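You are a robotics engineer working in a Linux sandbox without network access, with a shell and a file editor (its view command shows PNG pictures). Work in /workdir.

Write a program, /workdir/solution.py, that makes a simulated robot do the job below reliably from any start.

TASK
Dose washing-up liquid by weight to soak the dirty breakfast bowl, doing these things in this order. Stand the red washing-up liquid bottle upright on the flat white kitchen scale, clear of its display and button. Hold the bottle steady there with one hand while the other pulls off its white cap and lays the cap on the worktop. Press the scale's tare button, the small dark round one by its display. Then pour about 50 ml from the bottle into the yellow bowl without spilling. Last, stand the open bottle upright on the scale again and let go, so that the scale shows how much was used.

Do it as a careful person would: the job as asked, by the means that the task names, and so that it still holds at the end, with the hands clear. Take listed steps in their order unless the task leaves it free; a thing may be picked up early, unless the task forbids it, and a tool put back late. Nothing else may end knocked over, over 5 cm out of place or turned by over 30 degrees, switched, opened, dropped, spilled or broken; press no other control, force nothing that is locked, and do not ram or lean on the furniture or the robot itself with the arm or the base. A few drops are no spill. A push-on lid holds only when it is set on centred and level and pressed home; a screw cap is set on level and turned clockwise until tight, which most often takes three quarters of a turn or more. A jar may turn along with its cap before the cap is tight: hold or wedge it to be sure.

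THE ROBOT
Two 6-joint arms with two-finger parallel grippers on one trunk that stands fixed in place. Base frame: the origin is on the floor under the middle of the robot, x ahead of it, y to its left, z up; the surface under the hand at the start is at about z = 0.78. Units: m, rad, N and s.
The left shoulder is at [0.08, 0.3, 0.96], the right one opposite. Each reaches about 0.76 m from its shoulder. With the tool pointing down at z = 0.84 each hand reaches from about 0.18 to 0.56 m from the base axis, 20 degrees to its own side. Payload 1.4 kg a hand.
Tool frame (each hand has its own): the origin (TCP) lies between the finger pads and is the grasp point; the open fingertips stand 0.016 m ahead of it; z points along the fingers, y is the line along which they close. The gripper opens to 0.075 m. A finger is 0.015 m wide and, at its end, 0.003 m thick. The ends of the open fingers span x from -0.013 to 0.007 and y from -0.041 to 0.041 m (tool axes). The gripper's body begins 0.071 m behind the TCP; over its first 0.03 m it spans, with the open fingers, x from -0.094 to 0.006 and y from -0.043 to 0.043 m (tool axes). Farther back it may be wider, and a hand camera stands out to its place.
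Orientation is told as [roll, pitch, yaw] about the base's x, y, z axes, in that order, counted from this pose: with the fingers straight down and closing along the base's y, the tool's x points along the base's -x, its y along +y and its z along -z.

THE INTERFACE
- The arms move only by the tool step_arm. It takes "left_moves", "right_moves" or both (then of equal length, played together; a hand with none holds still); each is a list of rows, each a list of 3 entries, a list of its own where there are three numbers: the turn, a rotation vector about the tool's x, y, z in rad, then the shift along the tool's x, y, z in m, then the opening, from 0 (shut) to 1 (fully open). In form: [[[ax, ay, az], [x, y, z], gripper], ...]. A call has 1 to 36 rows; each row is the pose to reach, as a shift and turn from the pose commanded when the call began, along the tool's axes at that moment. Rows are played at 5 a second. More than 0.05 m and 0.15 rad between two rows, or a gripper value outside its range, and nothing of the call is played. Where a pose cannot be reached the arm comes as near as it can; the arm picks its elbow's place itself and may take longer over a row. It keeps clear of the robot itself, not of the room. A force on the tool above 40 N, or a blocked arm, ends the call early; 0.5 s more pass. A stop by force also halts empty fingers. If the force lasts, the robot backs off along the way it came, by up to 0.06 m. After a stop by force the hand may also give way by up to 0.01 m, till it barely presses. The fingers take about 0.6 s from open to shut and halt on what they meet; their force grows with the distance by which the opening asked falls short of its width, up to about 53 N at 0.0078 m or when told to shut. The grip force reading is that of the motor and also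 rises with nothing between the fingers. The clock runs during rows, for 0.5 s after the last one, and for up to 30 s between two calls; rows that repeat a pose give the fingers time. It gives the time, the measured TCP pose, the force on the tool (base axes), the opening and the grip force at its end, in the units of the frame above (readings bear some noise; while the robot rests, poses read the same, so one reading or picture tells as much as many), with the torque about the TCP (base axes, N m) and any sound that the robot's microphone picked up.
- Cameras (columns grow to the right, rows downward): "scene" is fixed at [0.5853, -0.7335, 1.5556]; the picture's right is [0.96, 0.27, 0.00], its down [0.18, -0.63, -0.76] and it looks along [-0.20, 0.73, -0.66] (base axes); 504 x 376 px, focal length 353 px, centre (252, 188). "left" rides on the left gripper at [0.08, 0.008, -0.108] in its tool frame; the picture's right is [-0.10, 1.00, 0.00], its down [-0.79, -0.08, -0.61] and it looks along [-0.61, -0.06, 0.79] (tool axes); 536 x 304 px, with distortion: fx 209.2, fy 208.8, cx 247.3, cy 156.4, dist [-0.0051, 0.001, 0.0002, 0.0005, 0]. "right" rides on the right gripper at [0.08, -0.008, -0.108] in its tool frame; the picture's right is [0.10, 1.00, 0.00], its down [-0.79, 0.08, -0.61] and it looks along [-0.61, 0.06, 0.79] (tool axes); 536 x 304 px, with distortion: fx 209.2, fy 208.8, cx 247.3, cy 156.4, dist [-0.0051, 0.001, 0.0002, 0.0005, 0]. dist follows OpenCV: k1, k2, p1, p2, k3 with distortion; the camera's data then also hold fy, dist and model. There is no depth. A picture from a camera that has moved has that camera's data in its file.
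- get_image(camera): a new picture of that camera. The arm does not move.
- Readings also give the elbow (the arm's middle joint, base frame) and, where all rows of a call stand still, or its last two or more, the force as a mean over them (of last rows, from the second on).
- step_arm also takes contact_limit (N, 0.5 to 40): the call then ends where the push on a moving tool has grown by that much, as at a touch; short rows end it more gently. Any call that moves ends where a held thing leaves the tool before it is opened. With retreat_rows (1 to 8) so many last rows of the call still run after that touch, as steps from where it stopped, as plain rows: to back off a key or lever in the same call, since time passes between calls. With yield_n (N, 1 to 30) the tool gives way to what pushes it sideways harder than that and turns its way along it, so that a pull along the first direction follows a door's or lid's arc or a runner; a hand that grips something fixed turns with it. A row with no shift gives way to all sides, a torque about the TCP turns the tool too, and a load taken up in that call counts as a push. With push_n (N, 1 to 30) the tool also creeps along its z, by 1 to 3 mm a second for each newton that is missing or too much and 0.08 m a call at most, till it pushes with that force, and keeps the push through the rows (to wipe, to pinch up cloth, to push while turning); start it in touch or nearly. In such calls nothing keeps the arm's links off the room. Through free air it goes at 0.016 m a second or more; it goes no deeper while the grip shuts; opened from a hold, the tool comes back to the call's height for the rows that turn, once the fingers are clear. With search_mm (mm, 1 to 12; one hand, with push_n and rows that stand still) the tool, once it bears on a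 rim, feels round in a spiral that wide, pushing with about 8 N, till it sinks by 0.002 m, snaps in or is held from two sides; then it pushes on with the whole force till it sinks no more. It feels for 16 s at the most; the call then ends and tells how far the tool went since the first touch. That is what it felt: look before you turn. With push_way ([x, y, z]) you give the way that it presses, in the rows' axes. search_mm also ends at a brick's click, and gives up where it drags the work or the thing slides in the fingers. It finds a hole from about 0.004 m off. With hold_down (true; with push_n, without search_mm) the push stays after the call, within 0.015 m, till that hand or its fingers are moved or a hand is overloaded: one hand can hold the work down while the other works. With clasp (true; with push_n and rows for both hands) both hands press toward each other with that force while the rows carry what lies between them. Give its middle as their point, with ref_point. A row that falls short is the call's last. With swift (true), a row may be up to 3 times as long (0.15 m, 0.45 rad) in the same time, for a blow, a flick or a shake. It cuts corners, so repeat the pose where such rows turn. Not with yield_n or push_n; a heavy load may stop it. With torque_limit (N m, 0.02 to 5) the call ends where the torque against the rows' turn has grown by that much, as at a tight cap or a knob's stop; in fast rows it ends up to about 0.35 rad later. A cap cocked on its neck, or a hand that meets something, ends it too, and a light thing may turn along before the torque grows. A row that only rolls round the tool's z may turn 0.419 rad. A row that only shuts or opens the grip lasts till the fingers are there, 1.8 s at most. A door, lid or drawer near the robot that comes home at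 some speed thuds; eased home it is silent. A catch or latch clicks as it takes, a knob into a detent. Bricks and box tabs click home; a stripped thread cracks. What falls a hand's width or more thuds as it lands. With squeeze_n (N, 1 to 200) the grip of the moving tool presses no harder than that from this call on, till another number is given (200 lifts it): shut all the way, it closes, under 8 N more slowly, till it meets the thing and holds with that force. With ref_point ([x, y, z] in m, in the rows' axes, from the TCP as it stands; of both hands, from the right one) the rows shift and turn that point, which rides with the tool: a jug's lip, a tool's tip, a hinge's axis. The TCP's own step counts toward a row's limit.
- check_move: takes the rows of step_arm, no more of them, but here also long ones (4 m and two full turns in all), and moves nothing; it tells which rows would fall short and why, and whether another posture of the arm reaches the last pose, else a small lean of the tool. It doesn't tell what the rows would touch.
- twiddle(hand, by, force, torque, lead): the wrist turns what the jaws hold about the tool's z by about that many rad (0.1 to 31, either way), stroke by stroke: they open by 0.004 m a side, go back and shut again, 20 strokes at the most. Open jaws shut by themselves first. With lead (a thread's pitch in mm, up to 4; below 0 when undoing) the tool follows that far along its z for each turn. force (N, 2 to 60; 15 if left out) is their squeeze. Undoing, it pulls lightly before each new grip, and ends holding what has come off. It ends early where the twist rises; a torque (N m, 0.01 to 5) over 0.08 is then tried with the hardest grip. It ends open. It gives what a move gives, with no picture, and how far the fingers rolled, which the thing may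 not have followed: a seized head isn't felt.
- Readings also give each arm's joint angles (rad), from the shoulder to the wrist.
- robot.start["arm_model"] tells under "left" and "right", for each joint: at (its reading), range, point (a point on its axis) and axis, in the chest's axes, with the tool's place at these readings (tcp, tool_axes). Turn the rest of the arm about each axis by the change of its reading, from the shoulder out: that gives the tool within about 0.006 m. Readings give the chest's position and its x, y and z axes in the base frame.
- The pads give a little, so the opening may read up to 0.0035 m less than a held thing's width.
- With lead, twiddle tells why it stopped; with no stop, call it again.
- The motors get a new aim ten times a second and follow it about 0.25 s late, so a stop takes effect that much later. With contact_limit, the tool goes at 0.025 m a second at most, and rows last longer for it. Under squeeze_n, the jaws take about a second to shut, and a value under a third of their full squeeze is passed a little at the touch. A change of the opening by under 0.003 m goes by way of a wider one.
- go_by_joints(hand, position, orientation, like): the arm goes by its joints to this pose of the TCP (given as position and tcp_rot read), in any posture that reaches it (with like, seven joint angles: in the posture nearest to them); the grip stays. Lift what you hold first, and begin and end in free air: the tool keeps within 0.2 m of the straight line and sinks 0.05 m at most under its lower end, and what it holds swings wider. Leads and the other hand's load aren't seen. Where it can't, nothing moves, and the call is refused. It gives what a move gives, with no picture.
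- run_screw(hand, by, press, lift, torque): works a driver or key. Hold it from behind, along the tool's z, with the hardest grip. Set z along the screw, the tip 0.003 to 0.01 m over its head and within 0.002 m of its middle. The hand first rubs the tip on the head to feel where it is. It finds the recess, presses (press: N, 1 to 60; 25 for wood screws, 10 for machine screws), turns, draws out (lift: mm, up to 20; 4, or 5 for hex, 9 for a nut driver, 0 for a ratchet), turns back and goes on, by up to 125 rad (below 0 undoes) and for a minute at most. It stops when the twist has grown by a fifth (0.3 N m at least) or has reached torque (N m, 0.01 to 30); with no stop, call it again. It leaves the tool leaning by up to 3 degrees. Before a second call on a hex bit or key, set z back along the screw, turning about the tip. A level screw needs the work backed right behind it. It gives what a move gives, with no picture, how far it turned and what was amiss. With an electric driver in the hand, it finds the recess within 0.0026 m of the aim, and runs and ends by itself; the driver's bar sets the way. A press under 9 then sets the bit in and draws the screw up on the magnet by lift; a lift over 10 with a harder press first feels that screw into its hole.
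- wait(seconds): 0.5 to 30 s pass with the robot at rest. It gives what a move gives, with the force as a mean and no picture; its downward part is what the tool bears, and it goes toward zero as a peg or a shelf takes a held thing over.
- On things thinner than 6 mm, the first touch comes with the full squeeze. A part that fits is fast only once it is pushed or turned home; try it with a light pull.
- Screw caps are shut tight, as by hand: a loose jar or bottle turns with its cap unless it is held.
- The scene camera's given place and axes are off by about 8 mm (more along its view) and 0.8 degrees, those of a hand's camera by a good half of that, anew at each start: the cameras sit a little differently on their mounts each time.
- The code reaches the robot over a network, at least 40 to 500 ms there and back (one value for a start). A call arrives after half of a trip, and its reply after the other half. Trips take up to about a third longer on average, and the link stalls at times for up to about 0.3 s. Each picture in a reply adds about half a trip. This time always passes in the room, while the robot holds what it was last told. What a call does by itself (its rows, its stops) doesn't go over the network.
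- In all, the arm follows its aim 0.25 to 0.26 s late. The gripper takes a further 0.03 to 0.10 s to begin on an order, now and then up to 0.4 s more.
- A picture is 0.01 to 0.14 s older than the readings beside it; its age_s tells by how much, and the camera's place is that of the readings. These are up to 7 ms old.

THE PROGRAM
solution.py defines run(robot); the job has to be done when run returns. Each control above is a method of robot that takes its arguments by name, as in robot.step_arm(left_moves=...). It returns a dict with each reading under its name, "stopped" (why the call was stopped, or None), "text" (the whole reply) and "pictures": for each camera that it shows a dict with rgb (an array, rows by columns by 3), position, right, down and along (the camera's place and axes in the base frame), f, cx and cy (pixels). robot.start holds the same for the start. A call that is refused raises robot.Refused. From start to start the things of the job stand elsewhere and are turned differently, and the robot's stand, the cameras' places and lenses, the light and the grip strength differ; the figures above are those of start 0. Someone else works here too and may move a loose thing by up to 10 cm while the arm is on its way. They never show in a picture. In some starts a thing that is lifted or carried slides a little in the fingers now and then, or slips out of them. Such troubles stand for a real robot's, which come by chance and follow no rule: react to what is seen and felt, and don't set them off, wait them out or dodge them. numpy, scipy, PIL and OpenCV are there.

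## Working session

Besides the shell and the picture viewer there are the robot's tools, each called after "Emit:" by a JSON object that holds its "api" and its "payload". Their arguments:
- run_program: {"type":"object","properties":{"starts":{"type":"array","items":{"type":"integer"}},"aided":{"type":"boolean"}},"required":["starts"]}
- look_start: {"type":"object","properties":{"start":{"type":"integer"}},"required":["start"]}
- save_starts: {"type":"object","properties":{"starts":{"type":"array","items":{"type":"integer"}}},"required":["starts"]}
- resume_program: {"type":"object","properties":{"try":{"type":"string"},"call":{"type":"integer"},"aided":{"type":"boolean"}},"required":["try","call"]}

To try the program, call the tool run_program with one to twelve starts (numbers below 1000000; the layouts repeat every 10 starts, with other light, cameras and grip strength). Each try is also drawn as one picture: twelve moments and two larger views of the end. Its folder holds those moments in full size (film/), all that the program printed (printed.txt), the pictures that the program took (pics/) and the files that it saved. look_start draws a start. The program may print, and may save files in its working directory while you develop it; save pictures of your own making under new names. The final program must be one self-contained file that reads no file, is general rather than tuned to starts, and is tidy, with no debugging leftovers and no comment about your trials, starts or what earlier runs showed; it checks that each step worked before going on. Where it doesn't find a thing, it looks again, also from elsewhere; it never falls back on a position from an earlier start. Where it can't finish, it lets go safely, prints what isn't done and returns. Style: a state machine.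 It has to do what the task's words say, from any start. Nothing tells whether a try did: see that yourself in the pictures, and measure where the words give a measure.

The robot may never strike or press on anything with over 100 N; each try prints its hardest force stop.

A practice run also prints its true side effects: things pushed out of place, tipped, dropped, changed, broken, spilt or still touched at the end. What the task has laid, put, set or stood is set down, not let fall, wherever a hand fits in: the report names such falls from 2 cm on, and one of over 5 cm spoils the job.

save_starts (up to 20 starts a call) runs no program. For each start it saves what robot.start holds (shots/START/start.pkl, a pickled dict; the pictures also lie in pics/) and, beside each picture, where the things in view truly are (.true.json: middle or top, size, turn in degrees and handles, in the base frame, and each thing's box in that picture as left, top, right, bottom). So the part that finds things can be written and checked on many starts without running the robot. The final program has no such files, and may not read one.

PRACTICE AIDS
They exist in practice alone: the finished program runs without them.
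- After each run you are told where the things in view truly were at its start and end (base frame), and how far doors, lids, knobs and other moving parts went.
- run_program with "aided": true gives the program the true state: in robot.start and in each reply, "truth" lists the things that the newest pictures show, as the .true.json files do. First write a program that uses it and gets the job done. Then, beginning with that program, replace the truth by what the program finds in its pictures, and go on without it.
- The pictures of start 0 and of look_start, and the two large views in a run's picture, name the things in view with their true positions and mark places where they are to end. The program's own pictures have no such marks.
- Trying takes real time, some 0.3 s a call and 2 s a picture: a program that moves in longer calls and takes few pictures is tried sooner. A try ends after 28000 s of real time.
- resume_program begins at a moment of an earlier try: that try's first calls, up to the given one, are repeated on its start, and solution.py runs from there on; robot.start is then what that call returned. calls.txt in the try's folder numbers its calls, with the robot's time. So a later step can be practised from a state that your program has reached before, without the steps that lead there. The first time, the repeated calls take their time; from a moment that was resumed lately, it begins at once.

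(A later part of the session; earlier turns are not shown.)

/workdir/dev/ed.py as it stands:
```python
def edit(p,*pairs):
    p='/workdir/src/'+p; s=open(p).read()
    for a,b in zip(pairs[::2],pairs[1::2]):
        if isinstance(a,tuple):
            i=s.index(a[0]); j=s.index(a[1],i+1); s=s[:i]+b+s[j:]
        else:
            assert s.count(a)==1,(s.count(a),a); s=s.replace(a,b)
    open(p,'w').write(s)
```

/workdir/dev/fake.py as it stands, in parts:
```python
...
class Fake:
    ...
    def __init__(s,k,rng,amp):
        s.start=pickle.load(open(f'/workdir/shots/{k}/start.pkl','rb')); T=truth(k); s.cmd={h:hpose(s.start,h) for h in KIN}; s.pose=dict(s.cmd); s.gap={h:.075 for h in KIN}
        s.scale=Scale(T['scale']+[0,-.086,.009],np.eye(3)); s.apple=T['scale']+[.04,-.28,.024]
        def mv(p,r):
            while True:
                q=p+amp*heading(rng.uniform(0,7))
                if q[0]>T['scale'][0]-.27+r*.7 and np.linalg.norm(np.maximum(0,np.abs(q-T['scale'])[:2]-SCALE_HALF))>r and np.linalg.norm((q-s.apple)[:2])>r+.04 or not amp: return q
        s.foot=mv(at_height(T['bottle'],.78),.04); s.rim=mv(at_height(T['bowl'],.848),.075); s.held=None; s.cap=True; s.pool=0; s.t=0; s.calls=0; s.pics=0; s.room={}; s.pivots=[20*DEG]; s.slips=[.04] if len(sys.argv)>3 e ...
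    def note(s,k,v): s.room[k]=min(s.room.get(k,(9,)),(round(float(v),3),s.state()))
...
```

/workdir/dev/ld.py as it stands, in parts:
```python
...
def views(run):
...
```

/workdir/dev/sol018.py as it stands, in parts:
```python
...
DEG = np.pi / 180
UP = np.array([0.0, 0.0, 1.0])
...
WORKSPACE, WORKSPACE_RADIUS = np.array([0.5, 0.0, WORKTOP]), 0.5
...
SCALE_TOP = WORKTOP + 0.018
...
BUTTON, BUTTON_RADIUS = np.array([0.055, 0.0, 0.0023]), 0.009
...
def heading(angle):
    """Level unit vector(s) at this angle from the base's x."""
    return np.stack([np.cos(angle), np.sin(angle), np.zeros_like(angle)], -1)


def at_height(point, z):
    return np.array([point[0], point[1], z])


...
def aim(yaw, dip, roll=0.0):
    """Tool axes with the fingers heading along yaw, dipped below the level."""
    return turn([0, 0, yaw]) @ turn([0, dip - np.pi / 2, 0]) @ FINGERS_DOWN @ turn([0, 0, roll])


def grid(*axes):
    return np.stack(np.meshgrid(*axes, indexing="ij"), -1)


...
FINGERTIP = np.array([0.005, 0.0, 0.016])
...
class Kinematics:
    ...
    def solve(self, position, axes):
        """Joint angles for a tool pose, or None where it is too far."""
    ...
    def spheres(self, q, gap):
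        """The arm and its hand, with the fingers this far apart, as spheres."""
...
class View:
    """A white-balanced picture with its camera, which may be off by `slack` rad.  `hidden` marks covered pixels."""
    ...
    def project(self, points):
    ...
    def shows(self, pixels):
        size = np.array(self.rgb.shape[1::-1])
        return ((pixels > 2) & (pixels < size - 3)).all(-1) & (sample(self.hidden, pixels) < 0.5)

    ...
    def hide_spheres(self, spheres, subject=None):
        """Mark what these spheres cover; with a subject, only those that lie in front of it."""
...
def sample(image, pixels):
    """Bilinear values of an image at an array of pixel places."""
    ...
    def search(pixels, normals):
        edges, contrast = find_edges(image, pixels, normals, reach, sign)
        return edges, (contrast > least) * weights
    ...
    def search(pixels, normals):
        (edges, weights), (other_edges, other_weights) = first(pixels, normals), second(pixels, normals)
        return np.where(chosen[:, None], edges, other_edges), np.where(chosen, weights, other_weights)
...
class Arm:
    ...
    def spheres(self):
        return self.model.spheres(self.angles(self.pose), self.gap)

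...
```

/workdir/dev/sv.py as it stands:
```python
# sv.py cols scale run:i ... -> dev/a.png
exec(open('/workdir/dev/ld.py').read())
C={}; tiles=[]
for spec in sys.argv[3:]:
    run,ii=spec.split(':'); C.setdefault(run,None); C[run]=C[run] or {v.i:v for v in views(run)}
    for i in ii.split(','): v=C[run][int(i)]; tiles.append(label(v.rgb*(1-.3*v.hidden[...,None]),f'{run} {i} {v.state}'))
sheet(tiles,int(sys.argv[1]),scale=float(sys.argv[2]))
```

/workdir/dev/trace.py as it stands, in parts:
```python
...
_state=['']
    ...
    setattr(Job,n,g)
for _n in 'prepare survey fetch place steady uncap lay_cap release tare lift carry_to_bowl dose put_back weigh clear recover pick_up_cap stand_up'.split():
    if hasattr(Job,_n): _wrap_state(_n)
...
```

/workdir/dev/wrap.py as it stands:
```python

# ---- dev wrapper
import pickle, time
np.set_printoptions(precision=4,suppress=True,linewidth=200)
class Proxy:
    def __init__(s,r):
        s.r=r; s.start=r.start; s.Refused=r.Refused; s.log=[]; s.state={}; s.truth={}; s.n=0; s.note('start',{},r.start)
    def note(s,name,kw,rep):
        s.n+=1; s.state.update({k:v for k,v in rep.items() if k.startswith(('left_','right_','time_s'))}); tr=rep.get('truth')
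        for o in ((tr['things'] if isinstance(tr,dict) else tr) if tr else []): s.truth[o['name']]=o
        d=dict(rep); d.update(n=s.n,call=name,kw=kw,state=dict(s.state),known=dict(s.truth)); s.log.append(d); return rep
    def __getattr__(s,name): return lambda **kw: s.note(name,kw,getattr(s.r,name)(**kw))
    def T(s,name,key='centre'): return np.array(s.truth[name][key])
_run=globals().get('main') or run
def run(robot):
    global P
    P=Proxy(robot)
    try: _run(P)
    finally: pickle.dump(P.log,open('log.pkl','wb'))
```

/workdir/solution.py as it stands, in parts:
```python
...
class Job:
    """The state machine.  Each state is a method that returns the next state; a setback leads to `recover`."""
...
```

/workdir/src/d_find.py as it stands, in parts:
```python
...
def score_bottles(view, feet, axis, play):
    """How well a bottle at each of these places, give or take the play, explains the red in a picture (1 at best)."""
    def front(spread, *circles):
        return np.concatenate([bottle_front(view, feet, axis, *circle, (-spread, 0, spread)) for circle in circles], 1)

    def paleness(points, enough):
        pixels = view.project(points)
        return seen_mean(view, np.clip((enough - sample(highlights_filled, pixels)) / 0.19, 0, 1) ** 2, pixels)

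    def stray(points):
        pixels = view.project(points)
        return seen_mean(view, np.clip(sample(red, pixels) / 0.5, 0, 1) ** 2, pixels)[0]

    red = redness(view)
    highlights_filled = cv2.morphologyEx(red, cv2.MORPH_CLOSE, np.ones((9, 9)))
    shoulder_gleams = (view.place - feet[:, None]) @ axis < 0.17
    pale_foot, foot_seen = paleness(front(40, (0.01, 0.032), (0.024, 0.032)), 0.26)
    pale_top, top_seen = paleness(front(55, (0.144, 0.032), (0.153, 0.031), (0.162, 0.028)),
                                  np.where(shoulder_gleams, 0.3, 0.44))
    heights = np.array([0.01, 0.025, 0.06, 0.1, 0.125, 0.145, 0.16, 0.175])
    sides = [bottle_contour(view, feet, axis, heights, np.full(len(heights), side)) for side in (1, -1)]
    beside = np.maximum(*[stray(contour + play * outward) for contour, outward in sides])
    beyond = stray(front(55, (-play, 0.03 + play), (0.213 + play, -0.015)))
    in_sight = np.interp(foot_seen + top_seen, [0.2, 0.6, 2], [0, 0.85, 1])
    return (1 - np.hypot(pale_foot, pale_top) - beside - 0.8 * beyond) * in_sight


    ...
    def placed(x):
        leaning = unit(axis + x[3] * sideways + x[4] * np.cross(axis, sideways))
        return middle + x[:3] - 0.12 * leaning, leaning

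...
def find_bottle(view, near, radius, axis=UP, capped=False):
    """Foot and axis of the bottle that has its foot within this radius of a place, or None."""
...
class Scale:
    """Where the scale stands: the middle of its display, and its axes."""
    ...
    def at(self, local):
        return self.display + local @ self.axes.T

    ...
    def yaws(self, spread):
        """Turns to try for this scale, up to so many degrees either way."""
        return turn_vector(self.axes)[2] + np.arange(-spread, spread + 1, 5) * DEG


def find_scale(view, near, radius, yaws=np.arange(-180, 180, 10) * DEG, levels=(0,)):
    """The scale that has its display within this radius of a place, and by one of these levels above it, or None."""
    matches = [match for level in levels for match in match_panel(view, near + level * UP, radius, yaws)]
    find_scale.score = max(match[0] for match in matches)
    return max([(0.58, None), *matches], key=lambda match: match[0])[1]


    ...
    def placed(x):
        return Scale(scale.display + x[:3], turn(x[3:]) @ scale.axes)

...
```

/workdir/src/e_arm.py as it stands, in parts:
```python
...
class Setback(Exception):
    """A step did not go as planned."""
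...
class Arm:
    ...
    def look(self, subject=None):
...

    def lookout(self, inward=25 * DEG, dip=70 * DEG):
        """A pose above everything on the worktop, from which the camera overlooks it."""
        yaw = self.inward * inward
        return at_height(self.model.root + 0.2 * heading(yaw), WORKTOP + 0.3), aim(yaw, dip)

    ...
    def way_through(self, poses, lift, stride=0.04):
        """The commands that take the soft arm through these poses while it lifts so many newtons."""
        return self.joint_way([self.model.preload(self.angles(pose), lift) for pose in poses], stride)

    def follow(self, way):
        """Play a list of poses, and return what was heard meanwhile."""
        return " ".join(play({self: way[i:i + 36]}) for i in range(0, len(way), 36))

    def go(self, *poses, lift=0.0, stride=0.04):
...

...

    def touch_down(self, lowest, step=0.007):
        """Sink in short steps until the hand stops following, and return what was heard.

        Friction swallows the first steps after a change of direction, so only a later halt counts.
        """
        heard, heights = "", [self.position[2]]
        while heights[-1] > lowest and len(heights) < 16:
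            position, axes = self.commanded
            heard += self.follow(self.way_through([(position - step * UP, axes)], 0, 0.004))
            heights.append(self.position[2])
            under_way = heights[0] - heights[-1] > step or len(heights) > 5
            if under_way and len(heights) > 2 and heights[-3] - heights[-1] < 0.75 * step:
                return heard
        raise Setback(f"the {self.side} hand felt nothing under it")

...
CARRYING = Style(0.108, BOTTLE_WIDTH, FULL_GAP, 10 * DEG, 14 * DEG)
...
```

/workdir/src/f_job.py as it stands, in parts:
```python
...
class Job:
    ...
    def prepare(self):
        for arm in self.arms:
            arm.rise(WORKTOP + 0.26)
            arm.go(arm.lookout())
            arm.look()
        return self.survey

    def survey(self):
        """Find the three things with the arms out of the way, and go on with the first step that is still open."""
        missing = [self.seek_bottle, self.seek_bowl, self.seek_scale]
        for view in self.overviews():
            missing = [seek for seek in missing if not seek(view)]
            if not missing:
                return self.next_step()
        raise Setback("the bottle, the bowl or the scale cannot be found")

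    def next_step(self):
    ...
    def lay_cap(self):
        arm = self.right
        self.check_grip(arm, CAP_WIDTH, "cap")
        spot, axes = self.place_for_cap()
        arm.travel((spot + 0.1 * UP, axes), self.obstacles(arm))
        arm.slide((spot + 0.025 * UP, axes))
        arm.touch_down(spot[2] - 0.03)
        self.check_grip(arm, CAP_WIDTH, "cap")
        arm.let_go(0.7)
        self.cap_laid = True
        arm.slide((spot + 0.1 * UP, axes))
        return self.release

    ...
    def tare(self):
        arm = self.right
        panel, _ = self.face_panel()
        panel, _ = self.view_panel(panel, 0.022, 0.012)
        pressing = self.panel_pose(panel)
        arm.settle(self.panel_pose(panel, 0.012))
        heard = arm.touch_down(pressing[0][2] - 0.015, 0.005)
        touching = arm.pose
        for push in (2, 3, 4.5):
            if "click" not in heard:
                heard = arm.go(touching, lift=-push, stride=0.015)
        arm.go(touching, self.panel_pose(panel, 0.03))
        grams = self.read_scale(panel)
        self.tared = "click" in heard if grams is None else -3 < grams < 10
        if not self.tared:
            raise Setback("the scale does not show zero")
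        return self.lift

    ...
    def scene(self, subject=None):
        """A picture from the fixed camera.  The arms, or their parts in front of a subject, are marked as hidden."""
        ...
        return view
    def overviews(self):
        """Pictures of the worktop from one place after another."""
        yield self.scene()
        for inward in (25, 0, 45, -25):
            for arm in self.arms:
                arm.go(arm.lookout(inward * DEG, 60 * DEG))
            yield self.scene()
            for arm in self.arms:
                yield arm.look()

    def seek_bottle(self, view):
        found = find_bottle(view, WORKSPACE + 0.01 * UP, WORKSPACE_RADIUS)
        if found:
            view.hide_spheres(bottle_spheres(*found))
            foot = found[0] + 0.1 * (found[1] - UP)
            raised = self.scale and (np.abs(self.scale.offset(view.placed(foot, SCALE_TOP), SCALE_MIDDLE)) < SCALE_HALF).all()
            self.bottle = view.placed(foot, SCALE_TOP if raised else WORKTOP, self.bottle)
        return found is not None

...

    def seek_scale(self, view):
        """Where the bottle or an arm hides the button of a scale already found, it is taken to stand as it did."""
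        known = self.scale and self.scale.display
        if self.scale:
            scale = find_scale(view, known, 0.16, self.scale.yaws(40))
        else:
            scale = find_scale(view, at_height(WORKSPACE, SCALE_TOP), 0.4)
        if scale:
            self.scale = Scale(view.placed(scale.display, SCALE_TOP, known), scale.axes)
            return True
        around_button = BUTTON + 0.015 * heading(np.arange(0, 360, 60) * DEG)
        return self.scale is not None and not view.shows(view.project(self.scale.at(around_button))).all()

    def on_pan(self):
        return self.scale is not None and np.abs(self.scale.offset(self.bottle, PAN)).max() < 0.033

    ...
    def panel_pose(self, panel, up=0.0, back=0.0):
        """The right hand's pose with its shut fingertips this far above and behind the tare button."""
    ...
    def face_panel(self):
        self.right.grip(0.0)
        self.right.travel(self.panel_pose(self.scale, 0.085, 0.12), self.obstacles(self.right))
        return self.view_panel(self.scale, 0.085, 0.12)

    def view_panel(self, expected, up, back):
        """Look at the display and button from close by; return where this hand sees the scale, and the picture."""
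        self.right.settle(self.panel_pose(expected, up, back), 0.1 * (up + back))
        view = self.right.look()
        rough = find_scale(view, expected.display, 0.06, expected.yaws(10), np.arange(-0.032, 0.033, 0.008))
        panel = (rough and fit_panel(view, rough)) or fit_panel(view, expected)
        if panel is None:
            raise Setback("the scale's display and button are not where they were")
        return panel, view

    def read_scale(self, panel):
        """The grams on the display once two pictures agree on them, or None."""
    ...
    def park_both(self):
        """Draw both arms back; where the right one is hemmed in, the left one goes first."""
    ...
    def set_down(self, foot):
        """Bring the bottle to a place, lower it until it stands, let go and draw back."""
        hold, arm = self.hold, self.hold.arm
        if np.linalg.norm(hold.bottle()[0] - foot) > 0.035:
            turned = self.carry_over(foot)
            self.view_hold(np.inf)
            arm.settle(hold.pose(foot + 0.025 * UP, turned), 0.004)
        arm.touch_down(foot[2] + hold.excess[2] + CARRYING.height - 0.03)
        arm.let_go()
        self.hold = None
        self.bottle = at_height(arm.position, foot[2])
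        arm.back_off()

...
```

```bash
cd /workdir; python3 dev/sv.py 3 1.05 018_start38:239,242,309,243,244,141; sed -n '/^class Scale/,/^def fit_panel/p;/^def find_scale/,/^def fit_panel/p' src/d_find.py | uniq
```

```text
class Scale:
    """Where the scale stands: the middle of its display, and its axes."""

    def __init__(self, display, axes):
        self.display, self.axes = display, axes

    def at(self, local):
        return self.display + local @ self.axes.T

    def offset(self, point, part):
        """Level offset of a point from a part of the scale, in the scale's axes."""
        return ((point - self.at(part)) @ self.axes)[:2]

    def yaws(self, spread):
        """Turns to try for this scale, up to so many degrees either way."""
        return turn_vector(self.axes)[2] + np.arange(-spread, spread + 1, 5) * DEG

def find_scale(view, near, radius, yaws=np.arange(-180, 180, 10) * DEG, levels=(0,)):
    """The scale that has its display within this radius of a place, and by one of these levels above it, or None."""
    matches = [match for level in levels for match in match_panel(view, near + level * UP, radius, yaws)]
    find_scale.score = max(match[0] for match in matches)
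    return max([(0.58, None), *matches], key=lambda match: match[0])[1]

def match_panel(view, near, radius, yaws):
    """For each yaw, the score and the scale where a level plane looks most like a green display and a dark button."""
    def summed(image, mask):
        return cv2.filter2D(image, -1, mask.astype(np.float32))[half:-half, half:-half]

    step, half = 0.003, 26
    span = np.arange(-round(radius / step) - half, round(radius / step) + half + 1) * step
    places = near + grid(span, span, [0])[:, :, 0]
    pixels = view.project(places)
    colour, seen = np.log(sample(view.rgb, pixels) + 20), view.shows(pixels).astype(np.float32)
    green = (colour[..., 1] - colour[..., ::2].max(2)) * seen
    features = np.dstack([colour.mean(2) * seen, 5 * np.clip(green, -0.02, 0.1)])
    filling = cv2.blur(features, (21, 21)) / np.maximum(cv2.blur(seen, (21, 21)), 1e-3)[..., None]
    features += filling * (1 - seen[..., None])
    patch, middle = grid(*[np.arange(-half, half + 1) * step] * 2, [0])[:, :, 0], np.array([0.02, 0, 0])
    for yaw in yaws:
        axes = turn([0, 0, yaw])
        local = (patch @ axes + middle)[..., :2]
        display = (np.abs(local) < DISPLAY_HALF).all(-1)
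        button = np.linalg.norm(local - BUTTON[:2], axis=-1) < BUTTON_RADIUS + 0.001
        window = (np.abs(local - [0.012, 0.012]) < [0.068, 0.032]).all(-1)
        pattern = cv2.GaussianBlur(np.dstack([-0.4 * display - 0.8 * button, 0.3 * display]), (0, 0), 1.2)
        pattern = ((pattern - pattern[window].mean(0)) * window[..., None]).astype(np.float32)
        variance = (summed(features ** 2, window) - summed(features, window) ** 2 / window.sum()).sum(2)
        scores = cv2.matchTemplate(features, pattern, cv2.TM_CCORR)
        scores /= np.sqrt(np.maximum(variance, 0) + 0.003 * window.sum()) * np.linalg.norm(pattern)
        tint = summed(green, display) / display.sum()
        scores *= (0.018 < tint) & (tint < 0.2) & (summed(seen, button) > 0.7 * button.sum())
        spot = np.unravel_index(scores.argmax(), scores.shape)
        yield scores[spot], Scale(places[half:, half:][spot] - axes @ middle, axes)

def fit_panel(view, scale):
```

View /workdir/dev/a.png

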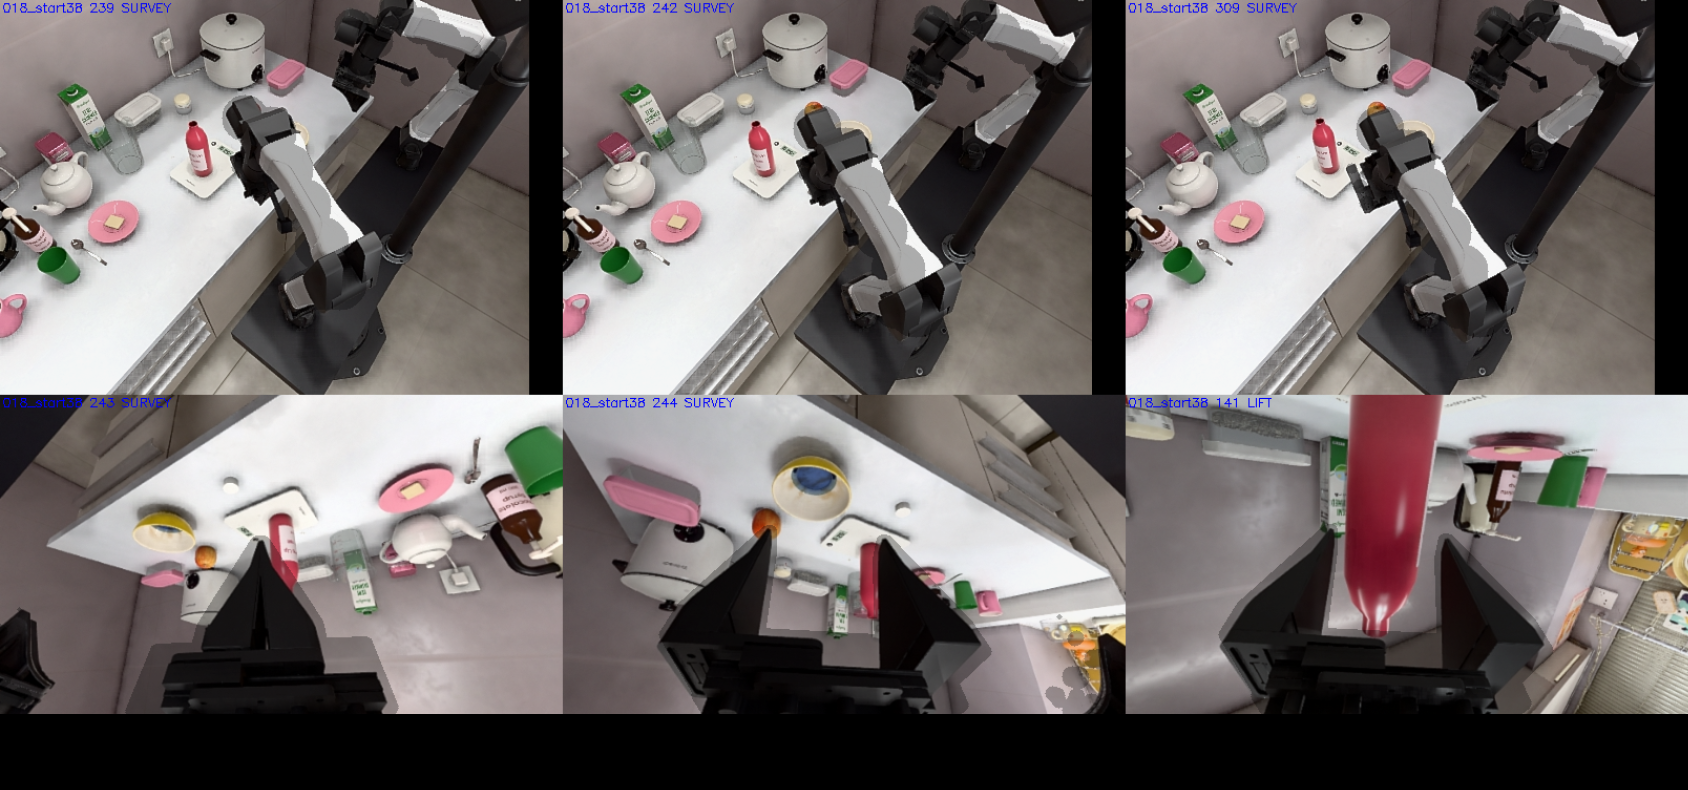

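```bash
cd /workdir && cat > dev/t56.py <<'E'
exec(open('/workdir/dev/ld.py').read())
# occlusion of the workspace by each arm at lookout yaws
R=grid(np.arange(.3,.71,.02),np.arange(-.38,.39,.02),[.82]).reshape(-1,3)
for k in range(10):
    S=pickle.load(open(f'shots/{k}/start.pkl','rb')); out=[]
    for h,inw in(('left',-1),('right',1)):
        o=[]
        for a in (50,25,0,-25,-50,-75):
            v=View(S['pictures']['scene'],True); K=KIN[h]; yaw=inw*a*DEG
            v.hide_spheres(K.spheres(K.solve(at_height(K.root+.2*heading(yaw),1.08),aim(yaw,70*DEG)),.075))
            o.append(round(100*sample(v.hidden,v.project(R)).mean()))
        out.append(o)
    print(k,v.place,*out)
E
python3 dev/t56.py
cat > dev/t57.py <<'E'
import glob,re,sys,numpy as np
for d in sorted(glob.glob('runs/%s_start*'%sys.argv[1])):
    t=open(d+'/trace.txt').read().split('== TARE')
    for part in t[1:]:
        L=part.split('==')[0].splitlines(); ii=[i for i,l in enumerate(L) if 'fit_panel' in l]
        if len(ii)<3: continue
        b=np.array(L[ii[1]].split()[3:6],float); P=[(np.array(l.split()[4:7],float),'click' in l) for l in L[ii[1]+1:ii[2]] if re.search(r' r \d+r',l)]
        z=min(p[2] for p,c in P); first=[p for p,c in P if p[2]<z+.0031][0]; k=[i for i,(p,c) in enumerate(P) if c]
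        yaw=np.arctan2(b[1]+.3,b[0]-.06); e=np.array([[np.cos(yaw),np.sin(yaw),0],[-np.sin(yaw),np.cos(yaw),0],[0,0,1]])
        print(d[5:].replace('_start','_'),(1e3*e@(first-b)).round().astype(int),'' if k else 'MISS',end='; ')
E
python3 dev/t57.py '01[678]'; python3 - <<'E'
exec(open('/workdir/dev/ld.py').read())
print(); print('nominal',-1e3*aim(0,38*DEG,60*DEG)@FINGERTIP)
E
cat dev/t27.py
```

```text
0 [ 0.5853 -0.7335  1.5556] [0, 0, 0, 0, 0, 0] [0, 0, 0, 0, 0, 0]
1 [0.3746 0.6199 1.5624] [0, 0, 1, 0, 0, 0] [0, 0, 0, 0, 0, 0]
2 [ 0.5896 -0.6989  1.5017] [0, 0, 0, 0, 0, 0] [0, 0, 0, 0, 0, 0]
3 [ 0.1947 -0.6947  1.9404] [0, 0, 0, 0, 0, 0] [1, 8, 9, 6, 0, 0]
4 [0.4246 0.6448 1.5243] [0, 0, 0, 0, 0, 0] [0, 0, 0, 0, 0, 0]
5 [ 0.3155 -1.0046  1.6856] [0, 0, 0, 0, 0, 0] [0, 1, 3, 4, 0, 0]
6 [0.1941 0.8212 1.8101] [0, 11, 16, 9, 1, 0] [0, 0, 0, 0, 0, 0]
7 [ 0.2399 -0.5129  1.6896] [0, 0, 0, 0, 0, 0] [0, 10, 11, 6, 0, 0]
8 [0.1579 0.7459 1.6704] [1, 13, 30, 23, 5, 0] [0, 0, 0, 0, 0, 0]
9 [ 0.3574 -1.2117  2.1208] [0, 0, 0, 0, 0, 0] [0, 1, 3, 1, 0, 0]
016_1 [-9 -3 14] ; 016_20 [-8 -6 13] ; 016_22 [-12  -5  14] ; 016_23 [-7 -4 13] ; 016_25 [-12  -4  15] ; 016_6 [-10  -4  14] ; 016_7 [-12  -3  14] ; 016_9 [-10  -4  13] ; 017_22 [-11  -3  12] ; 017_31 [-9 -4 14] ; 017_34 [-12  -4  15] ; 017_36 [-11  -5  15] ; 017_37 [-10  -4  15] ; 017_38 [-10  -3  13] ; 017_38 [-12  -3  14] ; 017_39 [-11  -3  14] ; 017_4 [-11  -4  14] ; 017_40 [-7 -3 12] ; 017_43 [-10  -5  15] ; 017_8 [-4 -4  9] ; 017_9 [-8 -4 14] ; 018_22 [-12  -5  15] ; 018_34 [-13  -3  14] ; 018_37 [-11  -4  15] ; 018_38 [-4 -4 10] MISS; 018_38 [-8 -4 13] ; 018_4 [-12  -4  14] ; 018_41 [-11  -5  15] ; 018_42 [-12  -4  13] ; 018_45 [-11  -5  15] ; 018_46 [-10  -3  13] ; 018_47 [-12  -3  14] ; 018_49 [-11  -5  14] ; 018_7 [-12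  -3  14] ; 
nominal [-11.069   -4.3301  11.8206]
exec(open('/workdir/dev/ld.py').read())
_fb=fit_bottle
def fit_bottle(*a):
    r=_fb(*a); ALL.append((r[0],r[1],fit_bottle.q,fit_outline.dbg)); return r
tiles=[]
for spec in sys.argv[1:]:
    run,i=spec.split(':'); v=[v for v in views(run) if v.i==int(i)][0]; ALL=[]
    foot=np.array(v.d['known']['washing-up liquid bottle']['centre'])-.105*UP
    find_bottle(v,foot,.12,UP,v.state=='UNCAP'); best=max(ALL,key=lambda a:a[0]); print(spec,np.round(best[2],2),best[1][0]-foot)
    img=label(v.rgb*(1-.3*v.hidden[...,None]),''); P,E,U,x=best[3]
    for a,u in zip(P,U): cv2.circle(img,(int(a[0]+.5),int(a[1]+.5)),1,(0,255,0) if u else (0,0,255),-1)
    f,ax=best[1]; pl=4*np.linalg.norm(f+.12*ax-v.place)/v.focal[0]; H=np.array([0.01, 0.025, 0.06, 0.1, 0.125, 0.145, 0.16, 0.175])
    for sd in (1,-1):
        c,o=bottle_contour(v,f,ax,H,np.full(8,sd))
        for a in v.project(c+pl*o): cv2.circle(img,(int(a[0]+.5),int(a[1]+.5)),1,(255,255,0),-1)
    for sp,h,r in ((40,.01,.032),(40,.024,.032),(55,.145,.032),(55,.154,.031),(55,.163,.028)):
        for a in v.project(bottle_front(v,f,ax,h,r,(-sp,0,sp))): cv2.circle(img,(int(a[0]+.5),int(a[1]+.5)),1,(0,255,255),-1)
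    tiles.append(label(img[:,110:390],spec))
sheet(tiles,3,scale=1.8)
```

```bash
cd /workdir && python3 dev/t27.py 018_start38:141 018_start38:149 018_start38:287; cat dev/t38.py
```

```text
018_start38:141 [0.72 0.51] [-0.0069  0.0064  0.0261]
018_start38:149 [0.87 0.36] [-0.0006  0.0091  0.03  ]
018_start38:287 [0.75 0.83] [-0.0013 -0.0032  0.0071]
# chained close looks as in take_hold; prints grasp point error vs truth
exec(open('/workdir/dev/ld.py').read())
for run in sys.argv[1:]:
    last=None
    for v in views(run):
        if v.cam!='scene' and v.state in('UNCAP','STEADY','FETCH','LIFT'):
            tf=np.array(v.d['known']['washing-up liquid bottle']['centre'])-.105*UP
            if last is None or last[0]!=v.state or v.i-last[1]>5: f=(tf+[.01,-.01,0],UP); print('\n',run,v.i,v.state,end=' ')
            last=v.state,v.i; h=.207 if v.state=='UNCAP' else .1
            g=find_bottle(v,f[0],.12,f[1],v.state=='UNCAP')
            if g: f=g; print(((f[0]+h*f[1]-tf-h*UP)*1e3).round().astype(int),(f[1][:2]/DEG).round().astype(int),end=' ')
            else: print('NONE',end=' ')
```

View /workdir/dev/a.png

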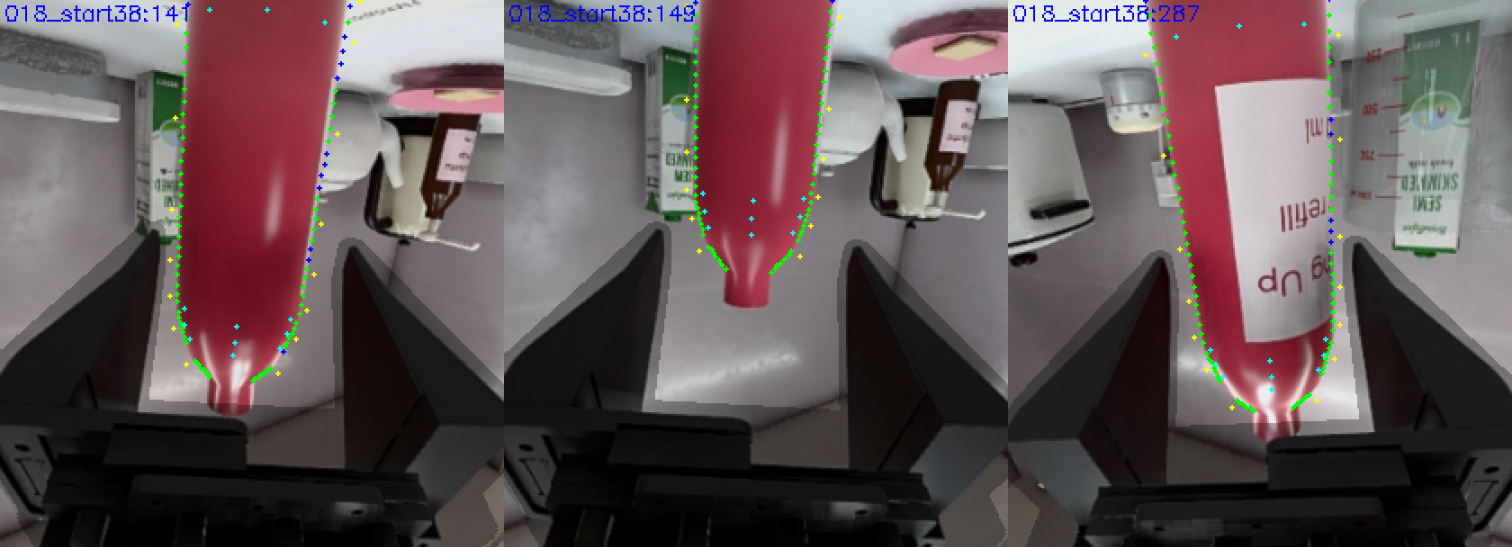

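```bash
cd /workdir && cat > dev/t58.py <<'E'
exec(open('/workdir/dev/ld.py').read())
_fb=fit_bottle
def fit_bottle(*a):
    r=_fb(*a); ALL.append((r[0],fit_bottle.q)); return r
import collections; Q=collections.defaultdict(list)
for d in sorted(glob.glob('/workdir/runs/%s'%sys.argv[1])):
    run=d.split('/')[-1]; last=None
    for v in views(run):
        if v.cam!='scene' and v.state in sys.argv[2].split(',') and any('find_bottle' in n for n in v.notes):
            tf=np.array(v.d['known']['washing-up liquid bottle']['centre'])-.105*UP
            if last is None or last[0]!=v.state or v.i-last[1]>5: f=(tf+[.01,-.01,0],UP); n=0
            last=v.state,v.i; ALL=[]; n+=1
            g=find_bottle(v,f[0],.12,f[1],v.state=='UNCAP'); b=max(ALL,key=lambda a:a[0])
            if g: f=g
            e=np.linalg.norm((f[0]+.1*f[1]-tf)[:2]); Q[v.state,min(n,3)].append((b[0],e))
            if b[0]<.42 or e>.035: print(run,v.i,v.state,np.round(b[1],2),round(e,3))
for k in sorted(Q): a=np.array(Q[k]); print(k,len(a),'q min/med',a[:,0].min().round(2),np.median(a[:,0]).round(2),'err max',a[:,1].max().round(3))
E
python3 dev/t58.py '018_start[34]*' LIFT; python3 - <<'E'
exec(open('/workdir/dev/ed.py').read())
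edit('d_find.py','''    shoulder_gleams = (view.place - feet[:, None]) @ axis < 0.17
''','''    from_below = (view.place - feet[:, None]) @ axis < 0.17  # the shoulder then gleams, and the top's near edge shows
''','np.where(shoulder_gleams, 0.3, 0.44)','np.where(from_below, 0.3, 0.44)',
'(0.213 + play, -0.015)','(0.213 + play, np.where(from_below[..., None], 0.015, -0.015))')
E
echo after; python3 dev/t58.py '018_start[34]*' LIFT
```

```text
018_start38 141 LIFT [0.48 0.69] 0.109
018_start38 151 LIFT [0.78 0.46] 0.012
018_start42 106 LIFT [0.73 0.43] 0.006
('LIFT', 1) 12 q min/med 0.67 0.73 err max 0.026
('LIFT', 2) 12 q min/med 0.31 0.53 err max 0.015
('LIFT', 3) 25 q min/med 0.33 0.54 err max 0.109
after
('LIFT', 1) 12 q min/med 0.67 0.73 err max 0.026
('LIFT', 2) 12 q min/med 0.63 0.76 err max 0.013
('LIFT', 3) 25 q min/med 0.58 0.68 err max 0.012
```

```bash
cd /workdir && python3 - <<'E'
exec(open('/workdir/dev/ed.py').read())
edit('e_arm.py','''    def lookout(self, inward=25 * DEG, dip=70 * DEG):
        """A pose above everything on the worktop, from which the camera overlooks it."""''','''    def lookout(self, inward=50 * DEG, dip=70 * DEG):
        """A pose above everything on the worktop; the usual one tucks the arm out of the fixed camera's way."""''',
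('    def touch_down(self, lowest, step=0.007):','            heights.append'),'''    def touch_down(self, lowest, step=0.007):
        """Sink in short steps towards a point until the hand stops following, and return what was heard.

        Friction swallows the first steps after a change of direction, so only a later halt counts.
        """
        heard, heights = "", [self.position[2]]
        while heights[-1] > lowest[2] and len(heights) < 16:
            position, axes = self.commanded
            shift = at_height(np.clip(0.6 * (lowest - self.position), -0.002, 0.002), -step)
            heard += self.follow(self.way_through([(position + shift, axes)], 0, 0.004))
''')
edit('f_job.py','''            arm.go(arm.lookout())
            arm.look()
        return self.survey
''','''            arm.go(arm.lookout(25 * DEG))
            arm.look()
        for arm in self.arms:
            arm.go(arm.lookout())
        return self.survey
''',
'''        for view in self.overviews():
            missing = [seek for seek in missing if not seek(view)]
            if not missing:
                return self.next_step()
        raise Setback("the bottle, the bowl or the scale cannot be found")
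''','''        scale_unsure = False
        for view in self.overviews():
            scale_unsure |= self.seek_scale in missing and not view.fixed
            missing = [seek for seek in missing if not seek(view)]
            if not missing:
                return self.check_scale if scale_unsure else self.next_step()
        raise Setback("the bottle, the bowl or the scale cannot be found")

    def check_scale(self):
        """A hand's camera tells a distant place only roughly, so look at the scale from close by."""
        self.scale = Scale(at_height(self.face_panel().display, SCALE_TOP), self.scale.axes)
        self.park_both()
        return self.next_step()
''',
('        yield self.scene()\n        for inward in','    def seek_bottle'),'''        yield self.scene()
        for inward in (-50, 25, 0, 45, -25):
            for arm in self.arms:
                arm.go(arm.lookout(inward * DEG, 60 * DEG))
            yield self.scene()
            if inward > -50:
                yield from (arm.look() for arm in self.arms)

''',
('    def seek_scale(self, view):','    def on_pan'),'''    def seek_scale(self, view):
        """Where the bottle or an arm hides the panel of a scale already found, it is taken to stand as it did."""
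        known, levels = self.scale and self.scale.display, [0] if view.fixed else np.arange(-0.06, 0.061, 0.02)
        if self.scale:
            scale = find_scale(view, known, 0.16, self.scale.yaws(40), levels)
        else:
            scale = find_scale(view, at_height(WORKSPACE, SCALE_TOP), 0.4, np.arange(-180, 180, 10) * DEG, levels)
        if scale:
            self.scale = Scale(view.placed(scale.display, SCALE_TOP, known), scale.axes)
            return True
        panel = np.vstack([BUTTON + 0.015 * heading(np.arange(0, 360, 60) * DEG), np.outer([-0.02, 0, 0.02], [1, 0, 0])])
        return view.fixed and self.scale is not None and not view.shows(view.project(self.scale.at(panel))).all()

''',
'''        return self.view_panel(self.scale, 0.085, 0.12)
''','''        return self.view_panel(self.scale, 0.085, 0.12)[0]
''',
'''        panel, _ = self.face_panel()
        panel, _ = self.view_panel(panel, 0.022, 0.012)
''','''        panel, _ = self.view_panel(self.face_panel(), 0.022, 0.012)
''',
'''        panel, _ = self.face_panel()
        grams = self.read_scale(panel)
        if grams is None''','''        grams = self.read_scale(self.face_panel())
        if grams is None''',
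'expected.display, 0.06, expected.yaws(10)','expected.display, 0.05 + 0.3 * back, expected.yaws(10)',
'''        pressing = self.panel_pose(panel)
''','','arm.touch_down(pressing[0][2] - 0.015, 0.005)','arm.touch_down(self.panel_pose(panel, -0.015)[0], 0.005)',
'arm.touch_down(spot[2] - 0.03)','arm.touch_down(at_height(arm.position, spot[2] - 0.03))',
'arm.touch_down(foot[2] + hold.excess[2] + CARRYING.height - 0.03)','arm.touch_down(at_height(arm.position, foot[2] + CARRYING.height - 0.03) + hold.excess)')
edit('d_find.py','def find_scale(view, near, radius, yaws=np.arange(-180, 180, 10) * DEG, levels=(0,)):','def find_scale(view, near, radius, yaws, levels):')
E
sed -i 's/s.pivots=\[20\*DEG\]/s.pivots=[8*DEG]/' dev/fake.py; timeout 560 python3 dev/fake.py 0 1 | cut -c1-200 | grep -v '^--'
```

```text
   l-24/14 l-74/14 r62/22 r37/14 Done: the scale shows that 47 g were used.
   257 126 61 4 margin=0.052@carry_to_bowl arms=0.015@uncap bowl=0.035@dose apple=0.067@tare bottle=0.027@place bottle-bowl=0.029@dose lean=-9.115@place
   l-41/14 l-79/14 r72/22 r32/14 Done: the scale shows that 48 g were used.
   265 130 62 5 margin=0.052@prepare arms=0.022@uncap bowl=0.033@prepare apple=0.066@tare bottle=0.015@prepare bottle-bowl=0.027@dose lean=-8.851@place
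   l-32/14 l-73/14 r73/22 r43/14 Done: the scale shows that 47 g were used.
   259 127 61 5 margin=0.052@prepare arms=0.019@uncap bowl=0.035@dose apple=0.063@tare bottle=0.03@place bottle-bowl=0.028@dose lean=-9.016@place
   l-32/14 l-75/14 r76/22 r46/14 Done: the scale shows that 49 g were used.
   259 129 62 5 margin=0.054@prepare arms=0.022@uncap bowl=0.035@dose apple=0.061@tare bottle=0.028@place bottle-bowl=0.028@dose lean=-8.807@place
   l-27/14 l-70/14 r66/16 r26/14 Done: the scale shows that 48 g were used.
   257 125 61 5 margin=0.051@prepare arms=0.016@uncap bowl=0.027@lay_cap apple=0.064@tare bottle=0.023@place bottle-bowl=0.027@dose lean=-9.386@place
   l-32/14 l-74/14 r62/22 r37/14 Done: the scale shows that 47 g were used.
   256 126 61 5 margin=0.063@prepare arms=0.015@uncap bowl=0.036@dose apple=0.067@tare bottle=0.027@place bottle-bowl=0.028@dose lean=-9.115@place
   l-27/14 l-75/14 r77/22 r47/14 Done: the scale shows that 49 g were used.
   259 129 62 5 margin=0.06@prepare arms=0.022@uncap bowl=0.025@tare apple=0.061@tare bottle=0.031@place bottle-bowl=0.027@dose lean=-8.881@place
   l-48/14 l-73/14 r73/22 r43/14 Done: the scale shows that 47 g were used.
   258 127 61 5 margin=0.051@prepare arms=0.019@uncap bowl=0.036@dose apple=0.063@tare bottle=0.03@place bottle-bowl=0.028@dose lean=-9.016@place
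   l-30/14 l-68/14 r72/19 r37/14 Done: the scale shows that 48 g were used.
   259 127 62 4 margin=0.055@prepare arms=0.017@uncap bowl=0.035@dose apple=0.059@tare bottle=0.03@place bottle-bowl=0.027@dose lean=-9.316@place
   l-18/14 l-74/14 r63/22 r38/14 Done: the scale shows that 47 g were used.
   257 126 61 3 margin=0.051@prepare arms=0.015@uncap bowl=0.035@dose apple=0.067@tare bottle=0.025@place bottle-bowl=0.028@dose lean=-9.117@place
```

```bash
cd /workdir && (python3 dev/t58.py '018_start*' FETCH,STEADY > /tmp/a.txt & python3 dev/t58.py '017_start*' FETCH,STEADY > /tmp/b.txt; wait); cat /tmp/a.txt /tmp/b.txt
```

```text
('FETCH', 1) 15 q min/med 0.69 0.78 err max 0.012
('FETCH', 2) 15 q min/med 0.65 0.75 err max 0.007
('FETCH', 3) 32 q min/med 0.6 0.71 err max 0.011
('STEADY', 1) 12 q min/med 0.64 0.68 err max 0.015
('STEADY', 2) 12 q min/med 0.67 0.71 err max 0.012
('STEADY', 3) 25 q min/med 0.64 0.81 err max 0.015
('FETCH', 1) 14 q min/med 0.66 0.78 err max 0.015
('FETCH', 2) 14 q min/med 0.65 0.77 err max 0.013
('FETCH', 3) 29 q min/med 0.62 0.71 err max 0.011
('STEADY', 1) 14 q min/med 0.67 0.7 err max 0.015
('STEADY', 2) 14 q min/med 0.67 0.72 err max 0.012
('STEADY', 3) 28 q min/med 0.73 0.82 err max 0.014
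```

```bash
cd /workdir && cat dev/mk2.sh && cat > dev/inject.py <<'E'

# ---- dev fault injection
import os
_K=int(os.getcwd().split('start')[-1])
def _blind(n):
    f=globals()[n]; globals()[n]=functools.wraps(f)(lambda v,*a,**k: None if v.fixed else f(v,*a,**k))
if _K in(50,58): _blind('find_scale')
if _K==51: _blind('find_bowl')
if _K==52: _blind('find_bottle')
_OFF={53:([.06,-.05,0],[.06,.07,0]),54:([-.02,.045,0],[-.03,-.08,0]),55:([.0,-.09,0],[-.09,.02,0])}.get(_K)
if _OFF:
    _fetch,_ctb,_sb=Job.fetch,Job.carry_to_bowl,Job.seek_bowl; _once=set()
    def fetch(self):
        if 'a' not in _once: _once.add('a'); self.bottle=self.bottle+_OFF[0]
        return _fetch(self)
    def seek_bowl(self,v):
        r=_sb(self,v)
        if _state[0]=='carry_to_bowl' and 'b' not in _once: _once.add('b'); self.bowl=self.bowl+_OFF[1]
        return r
    Job.fetch,Job.seek_bowl=fetch,seek_bowl
E
sed -i "s/for _n in 'prepare survey /for _n in 'prepare survey check_scale /" dev/trace.py; cat dev/trace.py dev/inject.py > /tmp/ti.py; sh dev/mk2.sh /tmp/ti.py; tail -5 solution.py; cp solution.py dev/sol019.py
```

```text
cd /workdir; cat src/*.py $1 dev/wrap.py > solution.py; python3 -m py_compile solution.py; date
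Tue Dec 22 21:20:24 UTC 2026
def run(robot):
    global P
    P=Proxy(robot)
    try: _run(P)
    finally: pickle.dump(P.log,open('log.pkl','wb'))
```

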